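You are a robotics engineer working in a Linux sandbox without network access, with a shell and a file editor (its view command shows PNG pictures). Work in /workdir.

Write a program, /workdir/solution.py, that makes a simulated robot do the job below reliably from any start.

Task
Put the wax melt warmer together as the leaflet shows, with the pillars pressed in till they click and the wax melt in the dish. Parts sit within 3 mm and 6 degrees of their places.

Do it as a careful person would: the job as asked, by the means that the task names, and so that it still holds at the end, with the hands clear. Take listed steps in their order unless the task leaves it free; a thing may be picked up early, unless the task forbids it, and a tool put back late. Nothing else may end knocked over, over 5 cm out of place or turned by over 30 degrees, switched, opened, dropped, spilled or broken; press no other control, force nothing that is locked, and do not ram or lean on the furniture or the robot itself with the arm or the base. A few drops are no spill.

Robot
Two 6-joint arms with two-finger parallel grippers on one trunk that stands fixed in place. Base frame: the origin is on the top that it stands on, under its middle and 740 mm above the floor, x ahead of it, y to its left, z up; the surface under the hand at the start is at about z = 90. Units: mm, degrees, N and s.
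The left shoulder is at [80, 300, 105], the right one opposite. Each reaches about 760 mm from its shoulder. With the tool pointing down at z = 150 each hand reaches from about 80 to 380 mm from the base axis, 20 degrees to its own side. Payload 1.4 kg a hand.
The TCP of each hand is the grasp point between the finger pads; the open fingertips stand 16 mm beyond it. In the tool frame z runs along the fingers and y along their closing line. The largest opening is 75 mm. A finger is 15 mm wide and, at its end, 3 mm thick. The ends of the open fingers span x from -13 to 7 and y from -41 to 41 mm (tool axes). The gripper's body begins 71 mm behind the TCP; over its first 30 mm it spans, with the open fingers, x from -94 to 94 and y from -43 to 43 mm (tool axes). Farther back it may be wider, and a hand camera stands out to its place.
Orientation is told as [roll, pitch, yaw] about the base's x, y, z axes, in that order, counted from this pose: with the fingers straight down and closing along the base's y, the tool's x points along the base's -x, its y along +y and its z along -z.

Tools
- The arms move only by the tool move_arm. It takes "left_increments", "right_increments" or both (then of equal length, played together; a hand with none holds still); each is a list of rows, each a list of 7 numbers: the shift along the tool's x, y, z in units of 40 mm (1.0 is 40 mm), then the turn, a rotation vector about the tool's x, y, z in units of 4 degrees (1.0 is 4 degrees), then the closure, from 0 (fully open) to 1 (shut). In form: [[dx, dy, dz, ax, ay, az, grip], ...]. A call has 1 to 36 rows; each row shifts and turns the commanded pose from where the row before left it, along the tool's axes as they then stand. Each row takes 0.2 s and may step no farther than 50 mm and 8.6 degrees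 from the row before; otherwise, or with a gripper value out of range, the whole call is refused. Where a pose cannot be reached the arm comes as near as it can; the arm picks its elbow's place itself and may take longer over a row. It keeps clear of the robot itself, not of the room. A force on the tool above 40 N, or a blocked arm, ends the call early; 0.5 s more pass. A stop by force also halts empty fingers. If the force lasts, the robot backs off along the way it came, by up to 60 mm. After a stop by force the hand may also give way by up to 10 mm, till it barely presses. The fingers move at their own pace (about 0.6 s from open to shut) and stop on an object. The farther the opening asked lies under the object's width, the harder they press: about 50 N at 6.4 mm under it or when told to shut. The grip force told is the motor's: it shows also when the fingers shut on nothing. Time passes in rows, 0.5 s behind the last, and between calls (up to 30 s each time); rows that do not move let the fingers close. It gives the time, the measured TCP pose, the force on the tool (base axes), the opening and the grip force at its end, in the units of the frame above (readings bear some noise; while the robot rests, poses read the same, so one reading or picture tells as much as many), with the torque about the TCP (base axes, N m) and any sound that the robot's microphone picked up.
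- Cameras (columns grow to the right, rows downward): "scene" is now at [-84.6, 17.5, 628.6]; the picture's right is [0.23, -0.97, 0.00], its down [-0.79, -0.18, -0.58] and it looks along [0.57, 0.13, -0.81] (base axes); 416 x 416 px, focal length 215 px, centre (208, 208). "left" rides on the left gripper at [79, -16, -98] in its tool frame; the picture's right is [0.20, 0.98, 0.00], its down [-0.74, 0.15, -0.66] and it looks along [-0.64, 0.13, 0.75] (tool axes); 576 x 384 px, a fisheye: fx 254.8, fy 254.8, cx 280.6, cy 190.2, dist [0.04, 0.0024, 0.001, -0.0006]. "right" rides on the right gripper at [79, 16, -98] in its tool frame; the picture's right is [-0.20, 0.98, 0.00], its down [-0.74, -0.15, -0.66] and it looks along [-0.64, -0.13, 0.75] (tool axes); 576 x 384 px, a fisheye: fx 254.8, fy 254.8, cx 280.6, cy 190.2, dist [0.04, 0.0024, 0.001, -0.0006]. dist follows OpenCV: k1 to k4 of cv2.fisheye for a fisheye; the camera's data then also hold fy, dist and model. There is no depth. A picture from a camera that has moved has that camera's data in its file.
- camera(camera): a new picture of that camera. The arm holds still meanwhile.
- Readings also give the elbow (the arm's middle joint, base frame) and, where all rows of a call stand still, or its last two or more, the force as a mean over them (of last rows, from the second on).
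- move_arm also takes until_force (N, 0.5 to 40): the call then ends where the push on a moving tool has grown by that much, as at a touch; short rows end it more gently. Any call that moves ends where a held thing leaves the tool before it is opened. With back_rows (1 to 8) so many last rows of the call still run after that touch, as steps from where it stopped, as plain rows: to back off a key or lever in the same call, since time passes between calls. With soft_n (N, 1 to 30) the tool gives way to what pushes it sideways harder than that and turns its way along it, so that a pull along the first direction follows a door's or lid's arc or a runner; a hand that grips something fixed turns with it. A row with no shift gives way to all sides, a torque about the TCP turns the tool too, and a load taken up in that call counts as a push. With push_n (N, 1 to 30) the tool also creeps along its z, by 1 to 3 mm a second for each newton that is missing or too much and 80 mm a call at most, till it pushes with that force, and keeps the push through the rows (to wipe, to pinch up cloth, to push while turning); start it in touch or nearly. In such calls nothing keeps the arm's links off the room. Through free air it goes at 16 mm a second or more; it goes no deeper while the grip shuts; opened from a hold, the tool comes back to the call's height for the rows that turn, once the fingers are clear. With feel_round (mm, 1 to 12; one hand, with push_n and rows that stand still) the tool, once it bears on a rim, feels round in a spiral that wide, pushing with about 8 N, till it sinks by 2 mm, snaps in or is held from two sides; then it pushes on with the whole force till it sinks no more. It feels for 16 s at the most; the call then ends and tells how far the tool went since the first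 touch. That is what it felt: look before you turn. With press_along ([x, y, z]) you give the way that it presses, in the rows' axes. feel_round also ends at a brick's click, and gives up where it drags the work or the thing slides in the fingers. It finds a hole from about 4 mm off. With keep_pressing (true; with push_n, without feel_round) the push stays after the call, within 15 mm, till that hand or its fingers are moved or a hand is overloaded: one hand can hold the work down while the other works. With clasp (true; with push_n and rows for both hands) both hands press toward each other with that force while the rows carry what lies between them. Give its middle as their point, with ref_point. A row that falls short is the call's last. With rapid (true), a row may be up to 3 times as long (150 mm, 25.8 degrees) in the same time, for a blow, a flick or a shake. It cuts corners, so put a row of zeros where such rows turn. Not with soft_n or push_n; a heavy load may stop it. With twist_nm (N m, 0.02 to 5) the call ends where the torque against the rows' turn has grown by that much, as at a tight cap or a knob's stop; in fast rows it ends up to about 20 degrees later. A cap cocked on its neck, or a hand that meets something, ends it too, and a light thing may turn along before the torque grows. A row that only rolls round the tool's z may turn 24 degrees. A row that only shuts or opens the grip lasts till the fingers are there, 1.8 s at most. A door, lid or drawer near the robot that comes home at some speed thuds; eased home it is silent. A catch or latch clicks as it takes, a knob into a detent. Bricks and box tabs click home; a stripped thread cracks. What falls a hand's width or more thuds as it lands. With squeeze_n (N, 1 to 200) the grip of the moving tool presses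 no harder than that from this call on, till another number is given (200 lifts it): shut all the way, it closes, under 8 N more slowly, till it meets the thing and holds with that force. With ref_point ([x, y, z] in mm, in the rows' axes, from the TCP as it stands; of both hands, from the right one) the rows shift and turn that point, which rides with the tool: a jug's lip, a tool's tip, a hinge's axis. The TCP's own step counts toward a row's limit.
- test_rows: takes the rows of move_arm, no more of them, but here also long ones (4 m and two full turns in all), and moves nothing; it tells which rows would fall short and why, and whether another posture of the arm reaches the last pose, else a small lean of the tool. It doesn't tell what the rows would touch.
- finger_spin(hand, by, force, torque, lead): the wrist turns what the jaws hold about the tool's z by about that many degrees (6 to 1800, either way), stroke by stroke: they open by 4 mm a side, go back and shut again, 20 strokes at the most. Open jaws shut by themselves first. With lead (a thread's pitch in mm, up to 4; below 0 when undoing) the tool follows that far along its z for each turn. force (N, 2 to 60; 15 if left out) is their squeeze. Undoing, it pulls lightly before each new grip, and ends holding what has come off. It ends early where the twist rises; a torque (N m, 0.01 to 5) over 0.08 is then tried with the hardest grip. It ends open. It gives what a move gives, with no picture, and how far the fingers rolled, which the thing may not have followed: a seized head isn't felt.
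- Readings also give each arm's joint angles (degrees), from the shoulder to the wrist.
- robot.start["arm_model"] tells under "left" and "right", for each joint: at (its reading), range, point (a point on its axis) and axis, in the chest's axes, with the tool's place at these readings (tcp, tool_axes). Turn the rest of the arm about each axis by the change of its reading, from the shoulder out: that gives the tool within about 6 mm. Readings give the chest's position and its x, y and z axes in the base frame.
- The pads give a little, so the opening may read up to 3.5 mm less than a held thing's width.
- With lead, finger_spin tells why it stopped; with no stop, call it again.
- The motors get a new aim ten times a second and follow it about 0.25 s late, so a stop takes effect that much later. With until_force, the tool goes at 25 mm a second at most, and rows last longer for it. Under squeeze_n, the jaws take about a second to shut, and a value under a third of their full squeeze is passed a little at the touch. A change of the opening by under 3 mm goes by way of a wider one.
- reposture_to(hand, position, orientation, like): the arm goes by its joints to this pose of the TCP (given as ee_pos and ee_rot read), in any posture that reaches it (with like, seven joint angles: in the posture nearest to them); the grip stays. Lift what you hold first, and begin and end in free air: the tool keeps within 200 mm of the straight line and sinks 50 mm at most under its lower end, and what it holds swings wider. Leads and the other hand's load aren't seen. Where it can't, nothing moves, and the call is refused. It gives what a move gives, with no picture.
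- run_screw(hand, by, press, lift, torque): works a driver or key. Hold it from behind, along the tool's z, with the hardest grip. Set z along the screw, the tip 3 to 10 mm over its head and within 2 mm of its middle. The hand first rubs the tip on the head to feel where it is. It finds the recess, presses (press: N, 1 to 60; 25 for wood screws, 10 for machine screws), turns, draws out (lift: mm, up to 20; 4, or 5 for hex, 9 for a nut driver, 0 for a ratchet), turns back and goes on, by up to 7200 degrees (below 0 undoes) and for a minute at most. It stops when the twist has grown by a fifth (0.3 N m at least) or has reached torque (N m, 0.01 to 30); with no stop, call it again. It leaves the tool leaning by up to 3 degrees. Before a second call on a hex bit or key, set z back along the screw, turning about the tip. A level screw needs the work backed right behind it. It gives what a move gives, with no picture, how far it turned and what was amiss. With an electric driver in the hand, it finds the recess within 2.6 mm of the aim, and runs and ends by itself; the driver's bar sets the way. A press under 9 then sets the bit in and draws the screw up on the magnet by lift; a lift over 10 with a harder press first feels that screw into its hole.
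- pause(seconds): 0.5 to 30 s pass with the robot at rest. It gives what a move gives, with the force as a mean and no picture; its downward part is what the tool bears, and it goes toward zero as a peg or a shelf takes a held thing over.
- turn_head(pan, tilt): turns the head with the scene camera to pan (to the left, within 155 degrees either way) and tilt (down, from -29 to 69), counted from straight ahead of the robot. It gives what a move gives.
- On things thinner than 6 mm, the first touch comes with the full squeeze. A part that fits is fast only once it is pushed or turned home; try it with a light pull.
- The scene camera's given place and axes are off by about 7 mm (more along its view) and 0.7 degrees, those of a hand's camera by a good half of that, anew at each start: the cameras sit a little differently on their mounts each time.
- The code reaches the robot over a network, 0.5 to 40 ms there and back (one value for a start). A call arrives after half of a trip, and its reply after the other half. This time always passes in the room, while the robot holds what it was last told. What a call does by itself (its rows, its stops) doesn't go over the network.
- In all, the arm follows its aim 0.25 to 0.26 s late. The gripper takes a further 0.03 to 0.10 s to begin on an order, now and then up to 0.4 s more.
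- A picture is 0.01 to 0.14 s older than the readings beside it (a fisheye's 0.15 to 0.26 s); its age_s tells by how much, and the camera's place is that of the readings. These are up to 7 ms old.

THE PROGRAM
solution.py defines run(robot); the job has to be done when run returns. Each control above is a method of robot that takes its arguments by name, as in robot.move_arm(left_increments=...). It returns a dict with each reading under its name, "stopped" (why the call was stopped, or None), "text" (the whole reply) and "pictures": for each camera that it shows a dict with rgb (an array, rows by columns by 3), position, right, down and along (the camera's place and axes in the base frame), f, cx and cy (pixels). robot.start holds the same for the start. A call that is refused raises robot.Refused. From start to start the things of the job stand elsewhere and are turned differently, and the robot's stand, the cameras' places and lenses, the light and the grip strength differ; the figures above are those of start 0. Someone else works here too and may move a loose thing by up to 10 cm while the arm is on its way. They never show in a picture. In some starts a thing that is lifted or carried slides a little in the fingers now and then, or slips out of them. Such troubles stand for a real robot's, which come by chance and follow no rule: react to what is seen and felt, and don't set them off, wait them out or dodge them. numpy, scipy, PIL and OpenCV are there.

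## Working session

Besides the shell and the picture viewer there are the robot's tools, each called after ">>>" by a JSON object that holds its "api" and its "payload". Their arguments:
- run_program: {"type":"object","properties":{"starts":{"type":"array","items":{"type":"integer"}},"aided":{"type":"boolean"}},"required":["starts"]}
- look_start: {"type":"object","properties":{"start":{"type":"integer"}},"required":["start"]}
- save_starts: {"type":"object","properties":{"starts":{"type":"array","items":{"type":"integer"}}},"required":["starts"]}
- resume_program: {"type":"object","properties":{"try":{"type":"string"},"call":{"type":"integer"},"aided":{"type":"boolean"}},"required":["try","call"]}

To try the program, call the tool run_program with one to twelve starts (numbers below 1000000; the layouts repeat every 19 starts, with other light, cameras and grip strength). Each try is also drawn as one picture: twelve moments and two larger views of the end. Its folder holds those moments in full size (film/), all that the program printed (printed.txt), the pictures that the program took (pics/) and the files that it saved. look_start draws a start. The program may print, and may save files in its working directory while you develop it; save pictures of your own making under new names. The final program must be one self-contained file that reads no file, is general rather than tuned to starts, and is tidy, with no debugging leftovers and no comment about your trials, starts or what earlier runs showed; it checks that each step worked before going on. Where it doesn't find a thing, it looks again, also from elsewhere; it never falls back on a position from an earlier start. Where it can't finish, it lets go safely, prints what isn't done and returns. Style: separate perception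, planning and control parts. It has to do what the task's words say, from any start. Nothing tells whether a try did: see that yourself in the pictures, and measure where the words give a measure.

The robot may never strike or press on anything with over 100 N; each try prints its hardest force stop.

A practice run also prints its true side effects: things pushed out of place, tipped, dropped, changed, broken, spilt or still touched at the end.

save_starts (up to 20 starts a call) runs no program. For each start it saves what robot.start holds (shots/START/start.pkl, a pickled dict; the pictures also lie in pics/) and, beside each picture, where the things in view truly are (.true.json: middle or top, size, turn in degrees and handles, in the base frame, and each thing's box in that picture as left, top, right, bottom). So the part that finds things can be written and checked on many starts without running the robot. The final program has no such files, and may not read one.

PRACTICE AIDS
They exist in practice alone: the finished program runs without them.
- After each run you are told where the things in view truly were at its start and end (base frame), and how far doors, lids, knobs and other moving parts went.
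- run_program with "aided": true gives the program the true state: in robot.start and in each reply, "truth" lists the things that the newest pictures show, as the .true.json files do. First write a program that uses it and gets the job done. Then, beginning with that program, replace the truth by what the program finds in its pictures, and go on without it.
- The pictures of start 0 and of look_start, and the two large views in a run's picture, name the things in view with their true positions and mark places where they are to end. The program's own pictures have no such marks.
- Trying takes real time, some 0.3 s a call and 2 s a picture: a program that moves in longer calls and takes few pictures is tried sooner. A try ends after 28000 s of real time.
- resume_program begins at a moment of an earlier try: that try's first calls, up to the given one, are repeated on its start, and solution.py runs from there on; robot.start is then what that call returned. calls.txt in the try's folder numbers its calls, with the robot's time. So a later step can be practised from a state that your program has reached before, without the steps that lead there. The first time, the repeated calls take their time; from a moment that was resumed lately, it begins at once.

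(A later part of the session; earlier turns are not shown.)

```bash
cd /workdir && cat src/b_vision.py src/c_shapes.py
```

```text
# ======================================================================================
# Perception: pictures, the outlines of the parts, and fitting the one to the other
# ======================================================================================

TABLE_LEVEL = 190.0
# Colour weights: each gives a channel that is higher outside an edge than inside it.
DARK = np.full(3, 1 / 3)
BRASS = np.array([0.0, -0.75, 1.0])
CREAM = np.array([-1.0, -0.4, 0.4])
PURPLE = np.array([-0.35, 1.0, -0.5])
WOOD = np.array([-0.8, 0.0, 1.0])


class View:
    """One picture with its lens, balanced so that the table is a neutral grey.

    pose is where its camera is believed to be, and blockers are the robot's solids in its frame.
    """

    def __init__(self, picture):
        self.focal = picture["f"]
        self.centre = np.array([picture["cx"], picture["cy"]], float)
        self.distortion = picture["dist"] if picture.get("model") == "fisheye" else None
        left, _, right = np.linalg.svd(np.c_[picture["right"], picture["down"], picture["along"]])
        self.told_pose = pose(picture["position"], left @ right)
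        self.pose, self.camera, self.joints, self.blockers = self.told_pose, None, None, []
        self.image = np.asarray(picture["rgb"], np.float32)
        self.lit = cv2.erode((cv2.blur(self.image.max(2), (5, 5)) > 9).astype(np.uint8), np.ones((5, 5)),
                             borderValue=0)
        self.image = self.image * (TABLE_LEVEL / self._table_colour()).astype(np.float32)
        self._slopes = {}

    def _table_colour(self):
        grid = np.stack(np.meshgrid(np.arange(100, 600, 10), np.arange(-200, 450, 10), 0), -1)
        pixels = self.project(apply(inverse(self.told_pose), grid.reshape(-1, 3)))
        pixels = pixels[self.shows(pixels)]
        colours = self.colours(pixels) if len(pixels) > 50 else self.image[self.lit > 0]
        colours = colours[np.ptp(colours, axis=1) <= 0.25 * colours.max(1)]
        level = colours.mean(1)
        low, high = np.percentile(level, (45, 80))
        return colours[(level >= low) & (level <= high)].mean(0)

    def project(self, points):
        """Pixels of points given in the camera's frame."""
        across = np.hypot(points[..., 0], points[..., 1]) + 1e-9
        if self.distortion is None:
            radius = across / np.maximum(points[..., 2], 1e-3)
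        else:
            angle = np.arctan2(across, points[..., 2])
            square, k = np.minimum(angle * angle, 2.5), self.distortion
            radius = angle * (1 + square * (k[0] + square * (k[1] + square * (k[2] + square * k[3]))))
        return self.centre + self.focal * points[..., :2] * (radius / across)[..., None]

    def pixels(self, points):
        """Pixels of points given in the base frame."""
        return self.project(apply(inverse(self.pose), points))

    def blockers_placed(self):
        return [solid.placed(self.pose) for solid in self.blockers]

    def shows(self, pixels):
        return self._sample(self.lit, pixels, cv2.INTER_NEAREST) > 0

    def colours(self, pixels):
        return self._sample(self.image, pixels, cv2.INTER_LINEAR)

    def bare(self, pixels):
        """Tells which pixels look like the table, in light or shade."""
        colours = self.colours(pixels)
        level = colours.mean(-1)
        return (level > 0.5 * TABLE_LEVEL) & (np.ptp(colours, axis=-1) < 0.13 * level)

    def slopes(self, pixels, blur):
        """The colour steps across the picture's columns and rows, at a given scale."""
        if blur not in self._slopes:
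            soft = cv2.GaussianBlur(self.image, (0, 0), blur)
            gain = np.hypot(blur, 0.9) * 2.5 / 8
            self._slopes[blur] = [cv2.Sobel(soft, -1, dx, 1 - dx, scale=gain) for dx in (1, 0)]
        return [self._sample(image, pixels, cv2.INTER_LINEAR) for image in self._slopes[blur]]

    @staticmethod
    def _sample(image, pixels, how):
        count = pixels.size // 2
        places = np.zeros((count // 256 + 1, 256, 2), np.float32)
        places.reshape(-1, 2)[:count] = np.clip(pixels, -9, 9999).reshape(-1, 2)
        values = cv2.remap(image, places, None, how).reshape(-1, *image.shape[2:])
        return values[:count].reshape(pixels.shape[:-1] + image.shape[2:])


def edge_rows(points, tangents, outward, colour, keep=None):
    """Edge points as rows of: position, tangent, outward direction, colour weights."""
    rows = np.hstack([np.broadcast_to(part, np.shape(points)) for part in (points, tangents, outward, colour)])
    return rows if keep is None else rows[keep]


def moved_edges(where, rows):
    rotation = where[:3, :3].T
    return np.c_[apply(where, rows[:, :3]), rows[:, 3:6] @ rotation, rows[:, 6:9] @ rotation, rows[:, 9:]]


def rim_edges(eye, radius, height, colour, facing=(-1.0, 1.0), centre=(0.0, 0.0, 0.0)):
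    """Points of a level circle, where the wall under it faces the eye by a cosine in facing."""
    count = int(np.clip(radius * 2.0, 14, 84))
    outward = direction((np.arange(count) + 0.5) * 360.0 / count)
    points = outward * radius + centre + (0, 0, height)
    cosine = (unit(eye - points) * outward).sum(1)
    return edge_rows(points, np.cross((0, 0, 1), outward), outward, colour,
                     (cosine >= facing[0]) & (cosine < facing[1]))


def line_edges(start, end, outward, colour, spacing=3.5):
    start, end = np.asarray(start, float), np.asarray(end, float)
    count = max(int(np.linalg.norm(end - start) / spacing), 1)
    return edge_rows(start + np.outer((np.arange(count) + 0.5) / count, end - start),
                     unit(end - start), outward, colour)


def wall_edges(eye, radius, bottom, top, colour):
    """The two straight sides of an upright cylinder as the eye sees them."""
    spread = np.degrees(np.arccos(min(radius / (np.hypot(*eye[:2]) + 1e-9), 1.0)))
    sides = direction(bearing(eye) + np.array([-spread, spread]))
    rows = np.vstack([line_edges(side * radius + (0, 0, bottom), side * radius + (0, 0, top), side, colour)
                      for side in sides])
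    return rows if np.hypot(*eye[:2]) > radius + 0.3 * abs(eye[2] - top) else rows[:0]


def outline_edges(eye, radius, bottom, top, colour):
    """The whole silhouette of an upright cylinder."""
    far, near = (-1.0, -0.02), (0.02, 1.0)
    return np.vstack([rim_edges(eye, radius, top, colour, far if eye[2] > top else near),
                      rim_edges(eye, radius, bottom, colour, far if eye[2] < bottom else near),
                      wall_edges(eye, radius, bottom, top, colour)])


def box_edges(eye, low, high, colour):
    """The silhouette of a box."""
    bounds, axes, rows = np.array([low, high], float), np.eye(3), []
    for axis, first, second in itertools.product(range(3), (0, 1), (0, 1)):
        faces = (((axis + 1) % 3, first), ((axis + 2) % 3, second))
        if sum((eye[k] - bounds[end, k]) * (end - 0.5) > 0 for k, end in faces) == 1:
            corner = sum(axes[k] * bounds[end, k] for k, end in faces)
            outward = unit(sum(axes[k] * (end - 0.5) for k, end in faces))
            rows.append(line_edges(corner + axes[axis] * (low[axis] + 3), corner + axes[axis] * (high[axis] - 3),
                                   outward, colour, 5.0))
    return np.vstack(rows)


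def finger_edges(eye, opening):
    """The silhouette of the fingers' ends, in the tool frame."""
    back = ((7.02, 2.13, 17.01), (7.49, 7.01, -12.75), (8.01, 19.83, -44.87))
    pad = ((4.81, 0.0, 15.56), (-5.54, 0.0, 14.29), (-25.58, 0.0, -10.4))
    rows = []
    for sign in (-1, 1):
        for corners, outward in ((back, sign), (pad, -sign)):
            if corners is pad and sign * eye[1] > opening / 2 - 6:
                continue
            corners = np.array(corners) * (1, sign, 1) + (0, sign * opening / 2, 0)
            for start, end in zip(corners, corners[1:]):
                margin = 0.12 * (end - start)
                rows.append(line_edges(start + margin, end - margin, (0, outward, 0), DARK, 2.0))
    return np.vstack(rows)


def edge_normals(view, points, tangents, outward):
    """Pixels of edge points given in the camera's frame, and their outward normals there."""
    pixels = view.project(points)
    along = unit(view.project(points + 0.3 * tangents) - pixels)
    normals = np.stack([-along[..., 1], along[..., 0]], -1)
    side = np.sign(((view.project(points + 0.3 * outward) - pixels) * normals).sum(-1))
    return pixels, normals * side[..., None]


def edge_scores(view, rows, rotations, positions, blur):
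    """How well the edges meet the picture, from -1 to 1, for many poses in the camera's frame."""
    scores = []
    for first in range(0, len(positions), 4000):
        chunk = slice(first, first + 4000)
        turned = [np.einsum("gij,nj->gni", rotations[chunk].astype(np.float32),
                            rows[:, k:k + 3].astype(np.float32), optimize=True) for k in (0, 3, 6)]
        pixels, normals = edge_normals(view, turned[0] + positions[chunk, None].astype(np.float32), *turned[1:])
        across, down = [(slope * rows[:, 9:].astype(np.float32)).sum(-1) for slope in view.slopes(pixels, blur)]
        square = across * normals[..., 0] + down * normals[..., 1]
        size = np.hypot(across, down) + 1e-6
        agreement = (square / size) ** 3 * size / (size + 10.0)
        scores.append((agreement * view.shows(pixels)).mean(1))
    return np.concatenate(scores)


def find_edges(view, rows, reach):
    """Looks along each normal for the nearest clear edge: its pixel, the normal, and its contrast."""
    pixels, normals = edge_normals(view, rows[:, :3], rows[:, 3:6], rows[:, 6:9])
    along = np.c_[-normals[:, 1], normals[:, 0]]
    offsets = np.arange(-reach - 1.25, reach + 1.26, 0.5)
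    line = pixels[:, None] + normals[:, None] * offsets[:, None]
    profile = sum((view.colours(line + k * along[:, None]) * rows[:, None, 9:]).sum(-1) for k in (-1, 0, 1)) / 3
    rise = (profile[:, 3:] + profile[:, 2:-1] - profile[:, 1:-2] - profile[:, :-3]) / 2
    middles = (offsets[3:] + offsets[:-3])[1:-1] / 2
    before, here, after = rise[:, :-2], rise[:, 1:-1], rise[:, 2:]
    peaks = np.where((here >= before) & (here >= after), here, 0.0)
    best = np.argmax(peaks * np.exp(-0.5 * (middles / reach) ** 2), 1)
    pick = np.arange(len(rows)), best
    curve = np.minimum(before[pick] - 2 * here[pick] + after[pick], -1e-6)
    offset = middles[best] + 0.5 * np.clip(0.5 * (before[pick] - after[pick]) / curve, -1, 1)
    return pixels + normals * offset[:, None], normals, peaks[pick]


class Fit:
    """Fits the pose of a shape in the camera's frame to the edges in a view.

    edges_at gives the shape's visible edge rows for a pose. The fit starts at start and is held to
    expected by covariance, which is told as a step in the shape's own axes.
    """

    NOISE, HALO = 0.45, 0.2
    VAGUE = np.diag(np.array([50.0, 50.0, 50.0, 20.0, 20.0, 20.0]) ** -2)

    def __init__(self, view, edges_at, expected, covariance, start=None, reaches=(5, 4, 3, 2, 2)):
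        self.pose = expected if start is None else start
        self.covariance, self.share, self.count, self.surprise = covariance, 0.0, 0, 0.0
        prior = np.zeros((7, 7))
        prior[:6, :6], prior[6, 6] = np.linalg.inv(covariance), self.HALO ** -2
        halo = 0.0
        for reach in reaches:
            rows = edges_at(self.pose)
            if len(rows) >= 8:
                rows = rows[view.shows(view.project(apply(self.pose, rows[:, :3])))]
            if len(rows) < 8:
                return
            found, normals, contrast = find_edges(view, moved_edges(self.pose, rows), reach)
            trust = np.clip((contrast - 2.0) / 10.0, 0.0, 1.0)
            # Blur lets the bright side of an edge spread a little; the fit allows for that.
            spread = np.sign(rows[:, 9:].sum(1))

            def misfit(where):
                return ((view.project(apply(where, rows[:, :3])) - found) * normals).sum(1) + halo * spread

            for _ in range(3):
                error = misfit(self.pose)
                slope = np.c_[np.array([misfit(self.pose @ step_pose(0.01 * axis)) - error
                                        for axis in np.eye(6)]).T / 0.01, spread]
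                weight = trust / (1 + (error / max(0.4, (reach - 1) / 3)) ** 2) / self.NOISE ** 2
                normal = slope.T @ (slope * weight[:, None]) + prior
                pull = prior @ np.r_[step_between(expected, self.pose), halo]
                step = -np.linalg.solve(normal, slope.T @ (weight * error) + pull)
                self.pose, halo = self.pose @ step_pose(step[:6]), halo + step[6]
        self.rows, self.error = rows, misfit(self.pose)
        self.matched = (np.abs(self.error) < 1.0) & (contrast > 3.0)
        self.count, self.share = int(self.matched.sum()), float(self.matched.mean())
        self.covariance = np.linalg.inv(normal)[:6, :6]
        departure = step_between(expected, self.pose)
        self.surprise = float(np.sqrt(departure @ prior[:6, :6] @ departure))
        # What the picture says without the expectation: a step from the fitted pose, and its covariance.
        self.own_covariance = np.linalg.inv(np.linalg.inv(self.covariance) - prior[:6, :6] + self.VAGUE)
        self.own_step = self.own_covariance @ prior[:6, :6] @ departure


# ======================================================================================
# Perception: the shapes of the things. Each frame has its origin under the thing's middle.
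# ======================================================================================

HOLE_CIRCLE = 43.4
HOLES = direction(np.array([90.0, 210.0, 330.0])) * HOLE_CIRCLE
FAR_SIDE, NEAR_SIDE = (-1.0, -0.02), (0.25, 1.0)


class Shape:
    """What a kind of thing looks like.

    period is the yaw after which it looks the same, or None if it is round. A search tries places that
    lie spacing apart, at each of turns, and where the top has the tint, if one is given.
    """

    name, radius, height, period = "", 0.0, 0.0, None
    spacing, turns, tint, lever, least_merit = 3.0, (0.0,), None, 0.0, 0.4

    def solid(self):
        return Solid.cylinder(self.radius, 0.0, self.height)

    def outline(self, eye):
        """The edges by which it is searched for."""
        raise NotImplementedError

    def marks(self, eye):
        """The edges that tell its yaw."""
        return np.zeros((0, 12))

    def edges(self, eye):
        return np.vstack([self.outline(eye), self.marks(eye)])


class Base(Shape):
    name, radius, height, period, spacing = "slate base", 58.0, 22.0, 120.0, 4.0

    def outline(self, eye):
        return np.vstack([outline_edges(eye, self.radius, 0.0, self.height, DARK),
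                          rim_edges(eye, self.radius, self.height, -DARK, NEAR_SIDE),
                          rim_edges(eye, 20.7, self.height, DARK, FAR_SIDE)])

    def marks(self, eye):
        return np.vstack([rim_edges(eye, 5.9, self.height, DARK, centre=hole) for hole in HOLES])


class Ring(Shape):
    name, radius, height, period, spacing = "dish ring", 54.0, 9.0, 120.0, 4.0
    bore = 24.4

    def outline(self, eye):
        return np.vstack([outline_edges(eye, self.radius, 0.0, self.height, DARK),
                          rim_edges(eye, self.bore, 0.0, -DARK, FAR_SIDE),
                          rim_edges(eye, self.bore, self.height, -DARK, NEAR_SIDE)])

    def marks(self, eye):
        return np.vstack([rim_edges(eye, 4.9, self.height, DARK, centre=hole) for hole in HOLES])


class Tealight(Shape):
    name, radius, height, least_merit = "tealight", 19.0, 16.0, 0.52

    def outline(self, eye):
        return rim_edges(eye, 18.7, self.height, CREAM)


class Dish(Shape):
    name, radius, height, spacing = "melt dish", 29.0, 32.0, 2.5
    bore, foot, least_merit = 25.0, 8.0, 0.27

    def outline(self, eye):
        blur = max(np.linalg.norm(eye) / 170.0 - 2.0, 0.0)
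        return np.vstack([rim_edges(eye, self.bore - blur, self.height, DARK, (-1.0, 0.15)),
                          rim_edges(eye, self.radius + blur, self.height, -DARK)])


class Melt(Shape):
    name, radius, height, tint = "wax melt", 14.3, 19.0, PURPLE

    def outline(self, eye):
        return outline_edges(eye, self.radius, 0.0, self.height, PURPLE)


class Pillar(Shape):
    name, radius, height = "brass pillar", 7.5, 98.0
    spigot, shoulder = 11.0, 89.0
    spigot_radius = 4.8

    def outline(self, eye):
        return np.vstack([wall_edges(eye, self.radius, self.spigot + 2, self.shoulder - 1, BRASS),
                          rim_edges(eye, self.radius, self.shoulder, BRASS, FAR_SIDE),
                          rim_edges(eye, self.spigot_radius, 0.0, BRASS, (0.1, 1.0))])


class Rack(Shape):
    name, radius, height, period = "pillar rack", 74.0, 22.0, 180.0
    spacing, turns, tint = 6.0, np.arange(0.0, 180.0, 7.5), WOOD
    corners = ((-70.0, -25.0, 0.0), (70.0, 25.0, 22.0))
    slots = [pose((along, 0.0, 11.0)) for along in (-45.0, 0.0, 45.0)]

    def solid(self):
        return Solid.box(*self.corners)

    def outline(self, eye):
        return box_edges(eye, *self.corners, WOOD)


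class Leaflet(Shape):
    """A sheet that leans back toward +y. The origin lies under the middle of its last picture."""

    name, radius, height, period = "leaflet", 60.0, 60.0, 360.0
    spacing, turns, tint, lever = 4.0, np.arange(10.0, 171.0, 2.0), PURPLE, 200.0
    sheet = pose((-150.0, -30.4, 0.0), turn(0, 63.0))
    # The dark ovals of its print: across and up the sheet, and the two half widths.
    ovals = ((-151, 190, 46, 31), (-51, 182, 46, 31), (151, 221, 28, 18), (49, 100, 40, 23),
             (48, 42, 44, 28), (150, 67, 45, 45))

    def solid(self):
        behind = -self.sheet[:3, 2]
        box = Solid.box((-360.0, -31.0, 0.0), (60.0, 165.0, 266.0))
        return Solid(np.vstack([box.normals, -behind]), np.r_[box.offsets, -behind @ self.sheet[:3, 3]])

    def outline(self, eye):
        around = direction(np.arange(0.0, 360.0, 20.0))
        rows = [edge_rows(around * (wide, tall, 0) + (across, up, 0), np.cross((0, 0, 1), around / (wide, tall, 1)) * wide,
                          around, DARK) for across, up, wide, tall in self.ovals]
        return moved_edges(self.sheet, np.vstack(rows))


BASE, RING, TEALIGHT, DISH, MELT = Base(), Ring(), Tealight(), Dish(), Melt()
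PILLAR, RACK, LEAFLET = Pillar(), Rack(), Leaflet()
```

```bash
cd /workdir && cat src/d_calibration.py src/e_world.py
```

```text
# ======================================================================================
# Perception: learning from the pictures how far the robot's readings are off
# ======================================================================================

class Unknowns:
    """Some numbers to be estimated, each expected to be zero within its spread."""

    def __init__(self, spread):
        self.spread = np.asarray(spread, float)
        self.values = np.zeros(len(self.spread))


class Spot(Unknowns):
    """The place where a thing has stood on the table for some pictures."""

    def __init__(self, guess, round_shape, spread=40.0):
        super().__init__((spread, spread, 0.05, 0.03, 0.03, 1.0 if round_shape else 10.0))
        self.guess = upright(guess[0, 3], guess[1, 3], 0.0, bearing(guess[:2, 0]))

    @property
    def pose(self):
        return self.guess @ step_pose(self.values)


class SceneCamera(Unknowns):
    """The head's camera sits a little differently than told."""

    NOISE = np.diag(np.array([1.5, 1.5, 4.0, 0.15, 0.15, 0.15]) ** 2)

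    def __init__(self):
        super().__init__((6.0, 6.0, 10.0, 1.0, 1.0, 0.8))

    def place(self, view):
        """The camera's pose, its slopes over the unknowns, and its scatter from picture to picture."""
        return view.told_pose @ step_pose(self.values), np.eye(6), self.NOISE


class ArmModel(Unknowns):
    """An arm as it truly is: its footing, joint offsets, sag under its weight, and camera mount."""

    FOOTING, OFFSETS, SAG, MOUNT = slice(0, 6), slice(6, 12), slice(12, 18), slice(18, 24)
    PLAY = np.array([0.13, 0.06, 0.06, 0.08, 0.08, 0.15])
    NOISE = np.diag(np.array([0.3, 0.3, 0.5, 0.1, 0.1, 0.1]) ** 2)

    def __init__(self, side, told_mount):
        super().__init__(np.r_[3.0, 3.0, 2.0, 0.4, 1.5, 0.3, np.full(6, 2.0),
                               0.01, 0.4, 1.0, 1.2, 1.0, 0.01, 2.5, 2.7, 5.0, 0.25, 0.25, 0.3])
        self.side, self.told_mount = side, told_mount

    @property
    def mount(self):
        return self.told_mount @ step_pose(self.values[self.MOUNT])

    @property
    def footing(self):
        return pose(shoulder(self.side)) @ step_pose(self.values[self.FOOTING]) @ pose(-shoulder(self.side))

    @staticmethod
    def _levers(joints):
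        """Roughly how much of the arm's weight bears on each joint."""
        upper, fore, hand, swing = np.sin(np.radians(
            [joints[1], joints[1] + joints[2] - 14.0, joints[1:4].sum() - 180.0, joints[4] - 90.0]))
        return np.array([0.0, upper + fore, fore, hand, swing, 0.0])

    def _bend(self, joints):
        return self.values[self.OFFSETS] + self.values[self.SAG] * self._levers(joints)

    def tool(self, joints):
        """Where the tool truly is at these told joint angles."""
        return self.footing @ forward(self.side, joints + self._bend(joints))

    def joints(self, tool):
        """The told joint angles at which the tool is truly at this pose."""
        true = joints_for(self.side, inverse(self.footing) @ tool)
        return true - self._bend(true - self._bend(true))

    def place(self, view):
        """The camera's pose, its slopes over the unknowns, and its scatter from picture to picture."""
        tool, points, axes = arm_chain(self.side, view.joints + self._bend(view.joints))
        camera = tool @ self.mount
        carry = adjoint(inverse(camera))
        turns = carry @ np.c_[np.radians(np.cross(points, axes)), axes].T
        slopes = np.c_[carry @ adjoint(pose(shoulder(self.side))), turns, turns * self._levers(view.joints), np.eye(6)]
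        return self.footing @ camera, slopes, (turns * self.PLAY ** 2) @ turns.T + self.NOISE


class Calibration:
    """A robust least-squares estimate of the cameras' errors and the things' spots from all sightings."""

    FINGER_NOISE = np.diag(np.array([0.4, 0.4, 0.8, 0.2, 0.2, 0.2]) ** 2)

    def __init__(self, cameras):
        self.sightings, self.columns, self.covariance = [], {}, np.zeros((0, 0))
        for camera in cameras:
            self._enrol(camera)

    def _enrol(self, unknowns):
        first = len(self.covariance)
        self.columns[unknowns] = slice(first, first + len(unknowns.spread))
        self.covariance = block_diag(self.covariance, np.diag(unknowns.spread ** 2))

    def _predict(self, view, spot):
        """A spot's pose in the camera's frame, its slopes over all unknowns, and its scatter.

        With no spot it is the pose of the camera's own hand.
        """
        slopes = np.zeros((6, len(self.covariance)))
        if spot is None:
            seen = inverse(view.camera.mount)
            slopes[:, self.columns[view.camera]][:, ArmModel.MOUNT] = -adjoint(inverse(seen))
            return seen, slopes, self.FINGER_NOISE
        camera, camera_slopes, scatter = view.camera.place(view)
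        seen = inverse(camera) @ spot.pose
        carry = adjoint(inverse(seen))
        slopes[:, self.columns[view.camera]] = -carry @ camera_slopes
        if spot in self.columns:
            slopes[:, self.columns[spot]] = np.eye(6)
        return seen, slopes, carry @ scatter @ carry.T

    def expect(self, view, spot):
        """Where a spot should be seen in the camera's frame, and the covariance of that."""
        seen, slopes, scatter = self._predict(view, spot)
        if spot is not None and spot not in self.columns:
            scatter = scatter + np.diag(spot.spread ** 2)
        return seen, slopes @ self.covariance @ slopes.T + scatter

    def add(self, view, spot, fit):
        if spot is not None and spot not in self.columns:
            self._enrol(spot)
        stamp = SimpleNamespace(camera=view.camera, joints=view.joints, told_pose=view.told_pose)
        self.sightings.append((stamp, spot, fit.pose, fit.own_step, 3.0 * fit.own_covariance))
        for newest in (self.sightings[-1], None):
            self._improve(newest)

    def _improve(self, trusted):
        values = np.concatenate([unknowns.values for unknowns in self.columns])
        normal = np.diag(np.concatenate([unknowns.spread for unknowns in self.columns]) ** -2)
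        pull = normal @ values
        for sighting in self.sightings:
            view, spot, fitted, step, covariance = sighting
            seen, slopes, scatter = self._predict(view, spot)
            error = step_between(fitted, seen) - step
            weight = np.linalg.inv(covariance + scatter)
            if sighting is not trusted:
                weight = weight / (1.0 + error @ weight @ error / 15.0)
            normal += slopes.T @ weight @ slopes
            pull += slopes.T @ weight @ error
        self.covariance = np.linalg.inv(normal)
        values -= self.covariance @ pull
        for unknowns, columns in self.columns.items():
            unknowns.values = values[columns]


# ======================================================================================
# Perception: what stands where
# ======================================================================================

class Thing:
    """A part or a piece of furniture. Its members stand on it and their poses are told in its frame."""

    def __init__(self, shape, where):
        self.shape, self.pose, self.members, self.spot = shape, where, [], None

    @property
    def period(self):
        """The yaw after which it looks the same, with all that stands on it."""
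        pillars = sum(member.shape is PILLAR for member in self.members)
        return 360.0 if pillars in (1, 2) else self.shape.period

    def solids(self, without=None):
        parts = [(self, self.pose)] + [(member, self.pose @ member.pose) for member in self.members]
        return [part.shape.solid().placed(where) for part, where in parts if part is not without]

    def edges(self, eye):
        """The edges of it and its members, in its frame, without those that they hide from each other."""
        parts = [(self.shape, np.eye(4))] + [(member.shape, member.pose) for member in self.members]
        solids = [shape.solid().placed(where) for shape, where in parts]
        rows = [moved_edges(where, shape.edges(apply(inverse(where), eye))) for shape, where in parts]
        return np.vstack([own[~hidden(eye, own[:, :3], solids[:k] + solids[k + 1:], 1.5)]
                          for k, own in enumerate(rows)])


def hidden(eye, points, solids, margin):
    result = np.zeros(len(points), bool)
    for solid in solids:
        result |= solid.hides(eye, points, margin)
    return result


def score_places(view, shape, centres):
    """How well a shape fits the view when it stands at each of centres, and its best yaw there."""
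    scores, yaws = np.zeros(len(centres)), np.zeros(len(centres))
    tried = np.arange(len(centres))
    if shape.tint is not None:
        colours = view.colours(view.pixels(centres + (0, 0, shape.height)))
        tried = tried[colours @ shape.tint < colours.mean(1) * (shape.tint.sum() - 0.12)]
    if not len(tried):
        return scores, yaws
    to_camera, eye = inverse(view.pose), view.pose[:3, 3]
    toward = eye - centres[tried]
    pixel = np.percentile(np.linalg.norm(toward, axis=1), 30) / view.focal
    blur = float(np.clip(np.round(1.2 * max(shape.spacing, shape.lever / 25.0) / pixel) / 2, 0.6, 4.0))
    bearings = np.degrees(np.arctan2(toward[:, 1], toward[:, 0]))
    facing = to_camera[:3, :3] @ Rotation.from_euler("z", bearings[:, None], degrees=True).as_matrix()
    typical_eye = np.array([np.median(np.hypot(toward[:, 0], toward[:, 1])), 0.0, eye[2]])
    by_turn = []
    for angle in shape.turns:
        rows = shape.outline(turn(2, -angle) @ typical_eye)
        rows = moved_edges(upright(0, 0, 0, angle), rows[::len(rows) // 45 + 1])
        by_turn.append(edge_scores(view, rows, facing, apply(to_camera, centres[tried]), blur))
    scores[tried], yaws[tried] = np.max(by_turn, 0), bearings + np.take(shape.turns, np.argmax(by_turn, 0))
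    if shape is not LEAFLET:
        likely = scores > 0.1
        around = direction(np.arange(0.0, 360.0, 22.5)) * (shape.radius + 10.0) + (0, 0, shape.height / 2)
        scores[likely] *= np.minimum(view.bare(view.pixels(centres[likely, None] + around)).mean(1) / 0.75, 1.0)
    return scores, yaws


def within_reach(points):
    """Tells which points of the table lie before the robot and could be reached by an arm."""
    reach = np.min([np.linalg.norm(points[:, :2] - shoulder(side)[:2], axis=1) for side in SIDES], 0)
    return (reach > 70.0) & (reach < 680.0) & (points[:, 0] > 20.0) & (np.hypot(points[:, 0], points[:, 1]) > 70.0)


class World:
    """Keeps the things, finds them in views and learns the robot's errors from each sighting."""

    GOOD_SHARE, GOOD_COUNT, MOST_SURPRISE = 0.55, 16, 5.0

    def __init__(self, cameras):
        self.things, self.calibration = {}, Calibration(cameras)

    def solids(self, without=None):
        return [solid for thing in self.things.values() for solid in thing.solids(without)]

    def place(self, view):
        view.pose = view.camera.place(view)[0]

    def sight_fingers(self, view, opening):
        """Learns from the open fingers in a view how the camera sits on its hand."""
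        expected, covariance = self.calibration.expect(view, None)
        rows = finger_edges(inverse(expected)[:3, 3], opening)
        places = np.vstack([square_grid(10.0, 1.25) + (0, 0, depth) for depth in range(-15, 16, 3)]) + expected[:3, 3]
        scores = edge_scores(view, rows, np.broadcast_to(expected[:3, :3], (len(places), 3, 3)), places, 2.5)
        fit = Fit(view, lambda where: rows, expected, covariance, pose(places[scores.argmax()], expected[:3, :3]))
        if fit.share < 0.8 or fit.surprise > self.MOST_SURPRISE:
            return False
        self.calibration.add(view, None, fit)
        return True

    def sight_held(self, view, shape, expected, spread):
        """Fits a part in the fingers. expected and spread are told in the tool frame."""
        to_camera = inverse(view.camera.mount)
        carry = adjoint(inverse(expected))

        def edges_at(where):
            rows = shape.edges(inverse(where)[:3, 3])
            return rows[~hidden(np.zeros(3), apply(where, rows[:, :3]), view.blockers, 2.0)]

        start = to_camera @ expected
        rows = edges_at(start)
        if spread[0] > 2.0 and len(rows) >= 12:
            slips = [to_camera @ pose(shift[[0, 2, 1]], turn(1, angle)) @ expected
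                     for shift in square_grid(2.0 * spread[0], 1.0) for angle in np.linspace(-2, 2, 17) * spread[4]]
            slips = np.array(slips)
            start = slips[edge_scores(view, rows, slips[:, :3, :3], slips[:, :3, 3], 2.0).argmax()]
        fit = Fit(view, edges_at, to_camera @ expected, (carry * np.square(spread)) @ carry.T, start)
        return view.camera.mount @ fit.pose if self._good(fit) else None

    def sight_member(self, view, thing, member, spread):
        """Fits one member on its own, just after its thing was sighted. Gives its pose in the thing's frame."""
        to_camera = inverse(view.pose)
        around = [solid.placed(to_camera) for solid in self.solids(without=member)] + view.blockers
        middle = apply(to_camera @ thing.pose @ member.pose, (0.0, 0.0, member.shape.height - 1.0))
        around = [solid for solid in around if solid.distance(middle) > 0.0]

        def edges_at(where):
            rows = member.shape.edges(inverse(where)[:3, 3])
            return rows[~hidden(np.zeros(3), apply(where, rows[:, :3]), around, 1.5)]

        fit = Fit(view, edges_at, to_camera @ thing.pose @ member.pose, np.diag(spread) ** 2)
        return inverse(thing.pose) @ view.pose @ fit.pose if self._good(fit) else None

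    def _good(self, fit):
        return fit.share >= self.GOOD_SHARE and fit.count >= self.GOOD_COUNT and fit.surprise <= self.MOST_SURPRISE

    def discover(self, views, shape, **region):
        """Searches the views for a shape and keeps the first find that bears a closer fit."""
        for merit, where in self.search(views, shape, **region):
            if merit < shape.least_merit:
                break
            thing = self.things.get(shape) or Thing(shape, where)
            if shape is RACK and shape not in self.things:
                thing.members = [Thing(PILLAR, slot) for slot in RACK.slots]
            if thing.period == 360.0 and shape is not LEAFLET or len(shape.turns) == 1:
                where = upright(where[0, 3], where[1, 3], 0.0, bearing(thing.pose[:2, 0]))
            found = False
            for view in sorted(views, key=lambda view: np.linalg.norm(view.pose[:3, 3] - where[:3, 3])):
                found = self.sight(view, thing, None if found else where) is not None or found
            if found:
                self.things[shape], thing.pose = thing, thing.spot.pose if len(views) > 1 else thing.pose
                return thing
        return None

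    def search(self, views, shape, centre=(350.0, 50.0, 0.0), reach=560.0, slack=6.0):
        """The likeliest places of a shape on the table, over all views, as scores and poses."""
        grid = square_grid(reach, shape.spacing) + (centre[0], centre[1], 0.0)
        side, grow = int(round(len(grid) ** 0.5)), 2 * int(slack / shape.spacing) + 1
        others = [solid for thing in self.things.values() if thing.shape is not shape for solid in thing.solids()]
        free = np.flatnonzero(within_reach(grid))
        for solid in others:
            free = free[solid.distance(grid[free] + (0, 0, 4.0)) > -2.0]
        total, count, best, yaws, first, second = np.zeros((6, len(grid)))
        for view in views:
            self.place(view)
            tops = grid[free] + (0, 0, shape.height)
            shown = view.shows(view.pixels(tops))
            seen = free[shown][~hidden(view.pose[:3, 3], tops[shown], others + view.blockers_placed(), 2.0)]
            scores = np.zeros(len(grid))
            scores[seen], turned = score_places(view, shape, grid[seen])
            yaws[seen] = np.where(scores[seen] > best[seen], turned, yaws[seen])
            best = np.maximum(best, scores)
            scores = cv2.dilate(scores.reshape(side, side), np.ones((grow, grow))).ravel()
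            first, second = np.maximum(first, scores), np.maximum(second, np.minimum(first, scores))
            total[seen] += scores[seen]
            count[seen] += 1
        merit, found = (total / (count + 0.3) + np.where(count > 1, second, 0.7 * first)) / 2, []
        while len(found) < 4 and merit.max() > 0.1:
            away = np.linalg.norm(grid - grid[merit.argmax()], axis=1)
            index = np.argmax(np.where(away <= 1.5 * slack + shape.spacing, best, 0.0))
            found.append((float(merit.max()), upright(*grid[index], yaws[index])))
            merit[away < shape.radius + 2 * slack + 10.0] = 0.0
        return found

    def visible_edges(self, view, thing):
        """A function that gives the edges of a thing that the view can show at a pose in its frame."""
        to_camera = inverse(view.pose)
        solids = [solid.placed(to_camera) for other in self.things.values() if other is not thing
                  for solid in other.solids()] + view.blockers

        def edges_at(where):
            rows = thing.edges(inverse(where)[:3, 3])
            return rows[~hidden(np.zeros(3), apply(where, rows[:, :3]), solids, 2.5)]
        return edges_at

    def sight(self, view, thing, guess=None):
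        """Fits a thing near its last place, or near guess, and notes where it is. Gives the fit, if any."""
        self.place(view)
        round_shape = thing.shape.period is None
        edges_at = self.visible_edges(view, thing)
        known = thing.spot if guess is None else None
        spot = known or Spot(thing.pose if guess is None else guess, round_shape, 4.0)
        expected, covariance = self.calibration.expect(view, spot)
        start = self._slide(view, edges_at, expected, np.clip(3 * np.sqrt(covariance[:2, :2].trace()), 6.0, 60.0))
        if start is None:
            return None
        if not round_shape:
            start = self._spin(view, thing, edges_at, start)
        for spot in ([known] if known else []) + [Spot(view.pose @ start, round_shape)]:
            fit = Fit(view, edges_at, *self.calibration.expect(view, spot), start=start)
            if self._good(fit):
                self.calibration.add(view, spot, fit)
                self.place(view)
                thing.spot, thing.pose = spot, view.pose @ fit.pose
                return fit
        return None

    @staticmethod
    def _slide(view, edges_at, where, reach):
        """Slides a pose over the table to where its edges meet the picture best."""
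        rows = edges_at(where)
        if len(rows) < 12:
            return None
        pixel = np.linalg.norm(where[:3, 3]) / view.focal
        blur = 1.5 if reach < 15 * pixel else 2.5
        places = apply(where, square_grid(reach, max(blur * pixel * 0.8, reach / 25)))
        scores = edge_scores(view, rows[::len(rows) // 120 + 1],
                             np.broadcast_to(where[:3, :3], (len(places), 3, 3)), places, blur)
        return pose(places[scores.argmax()], where[:3, :3])

    @staticmethod
    def _spin(view, thing, edges_at, where):
        """Turns a pose to the yaw at which its edges meet the picture best."""
        if thing.shape in (BASE, RING):
            where = Fit(view, edges_at, where, np.diag([5.0, 5.0, 3.0, 1.0, 1.0, 0.1]) ** 2, reaches=(4, 3)).pose
        half = 60.0 if thing.shape in (BASE, RING) else 12.0
        eye = inverse(where)[:3, 3]
        rows = [thing.shape.marks(eye) if half > 12 else thing.shape.edges(eye)]
        rows += [moved_edges(member.pose, member.shape.edges(apply(inverse(member.pose), eye)))
                 for member in thing.members if member.shape is PILLAR]
        angles = np.arange(-half, half, 1.0)
        spins = where[:3, :3] @ Rotation.from_euler("z", angles[:, None], degrees=True).as_matrix()
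        scores = edge_scores(view, np.vstack(rows), spins, np.broadcast_to(where[:3, 3], (len(angles), 3)), 1.0)
        return pose(where[:3, 3], spins[np.argmax(scores - 0.03 * np.abs(angles) / half)])
```

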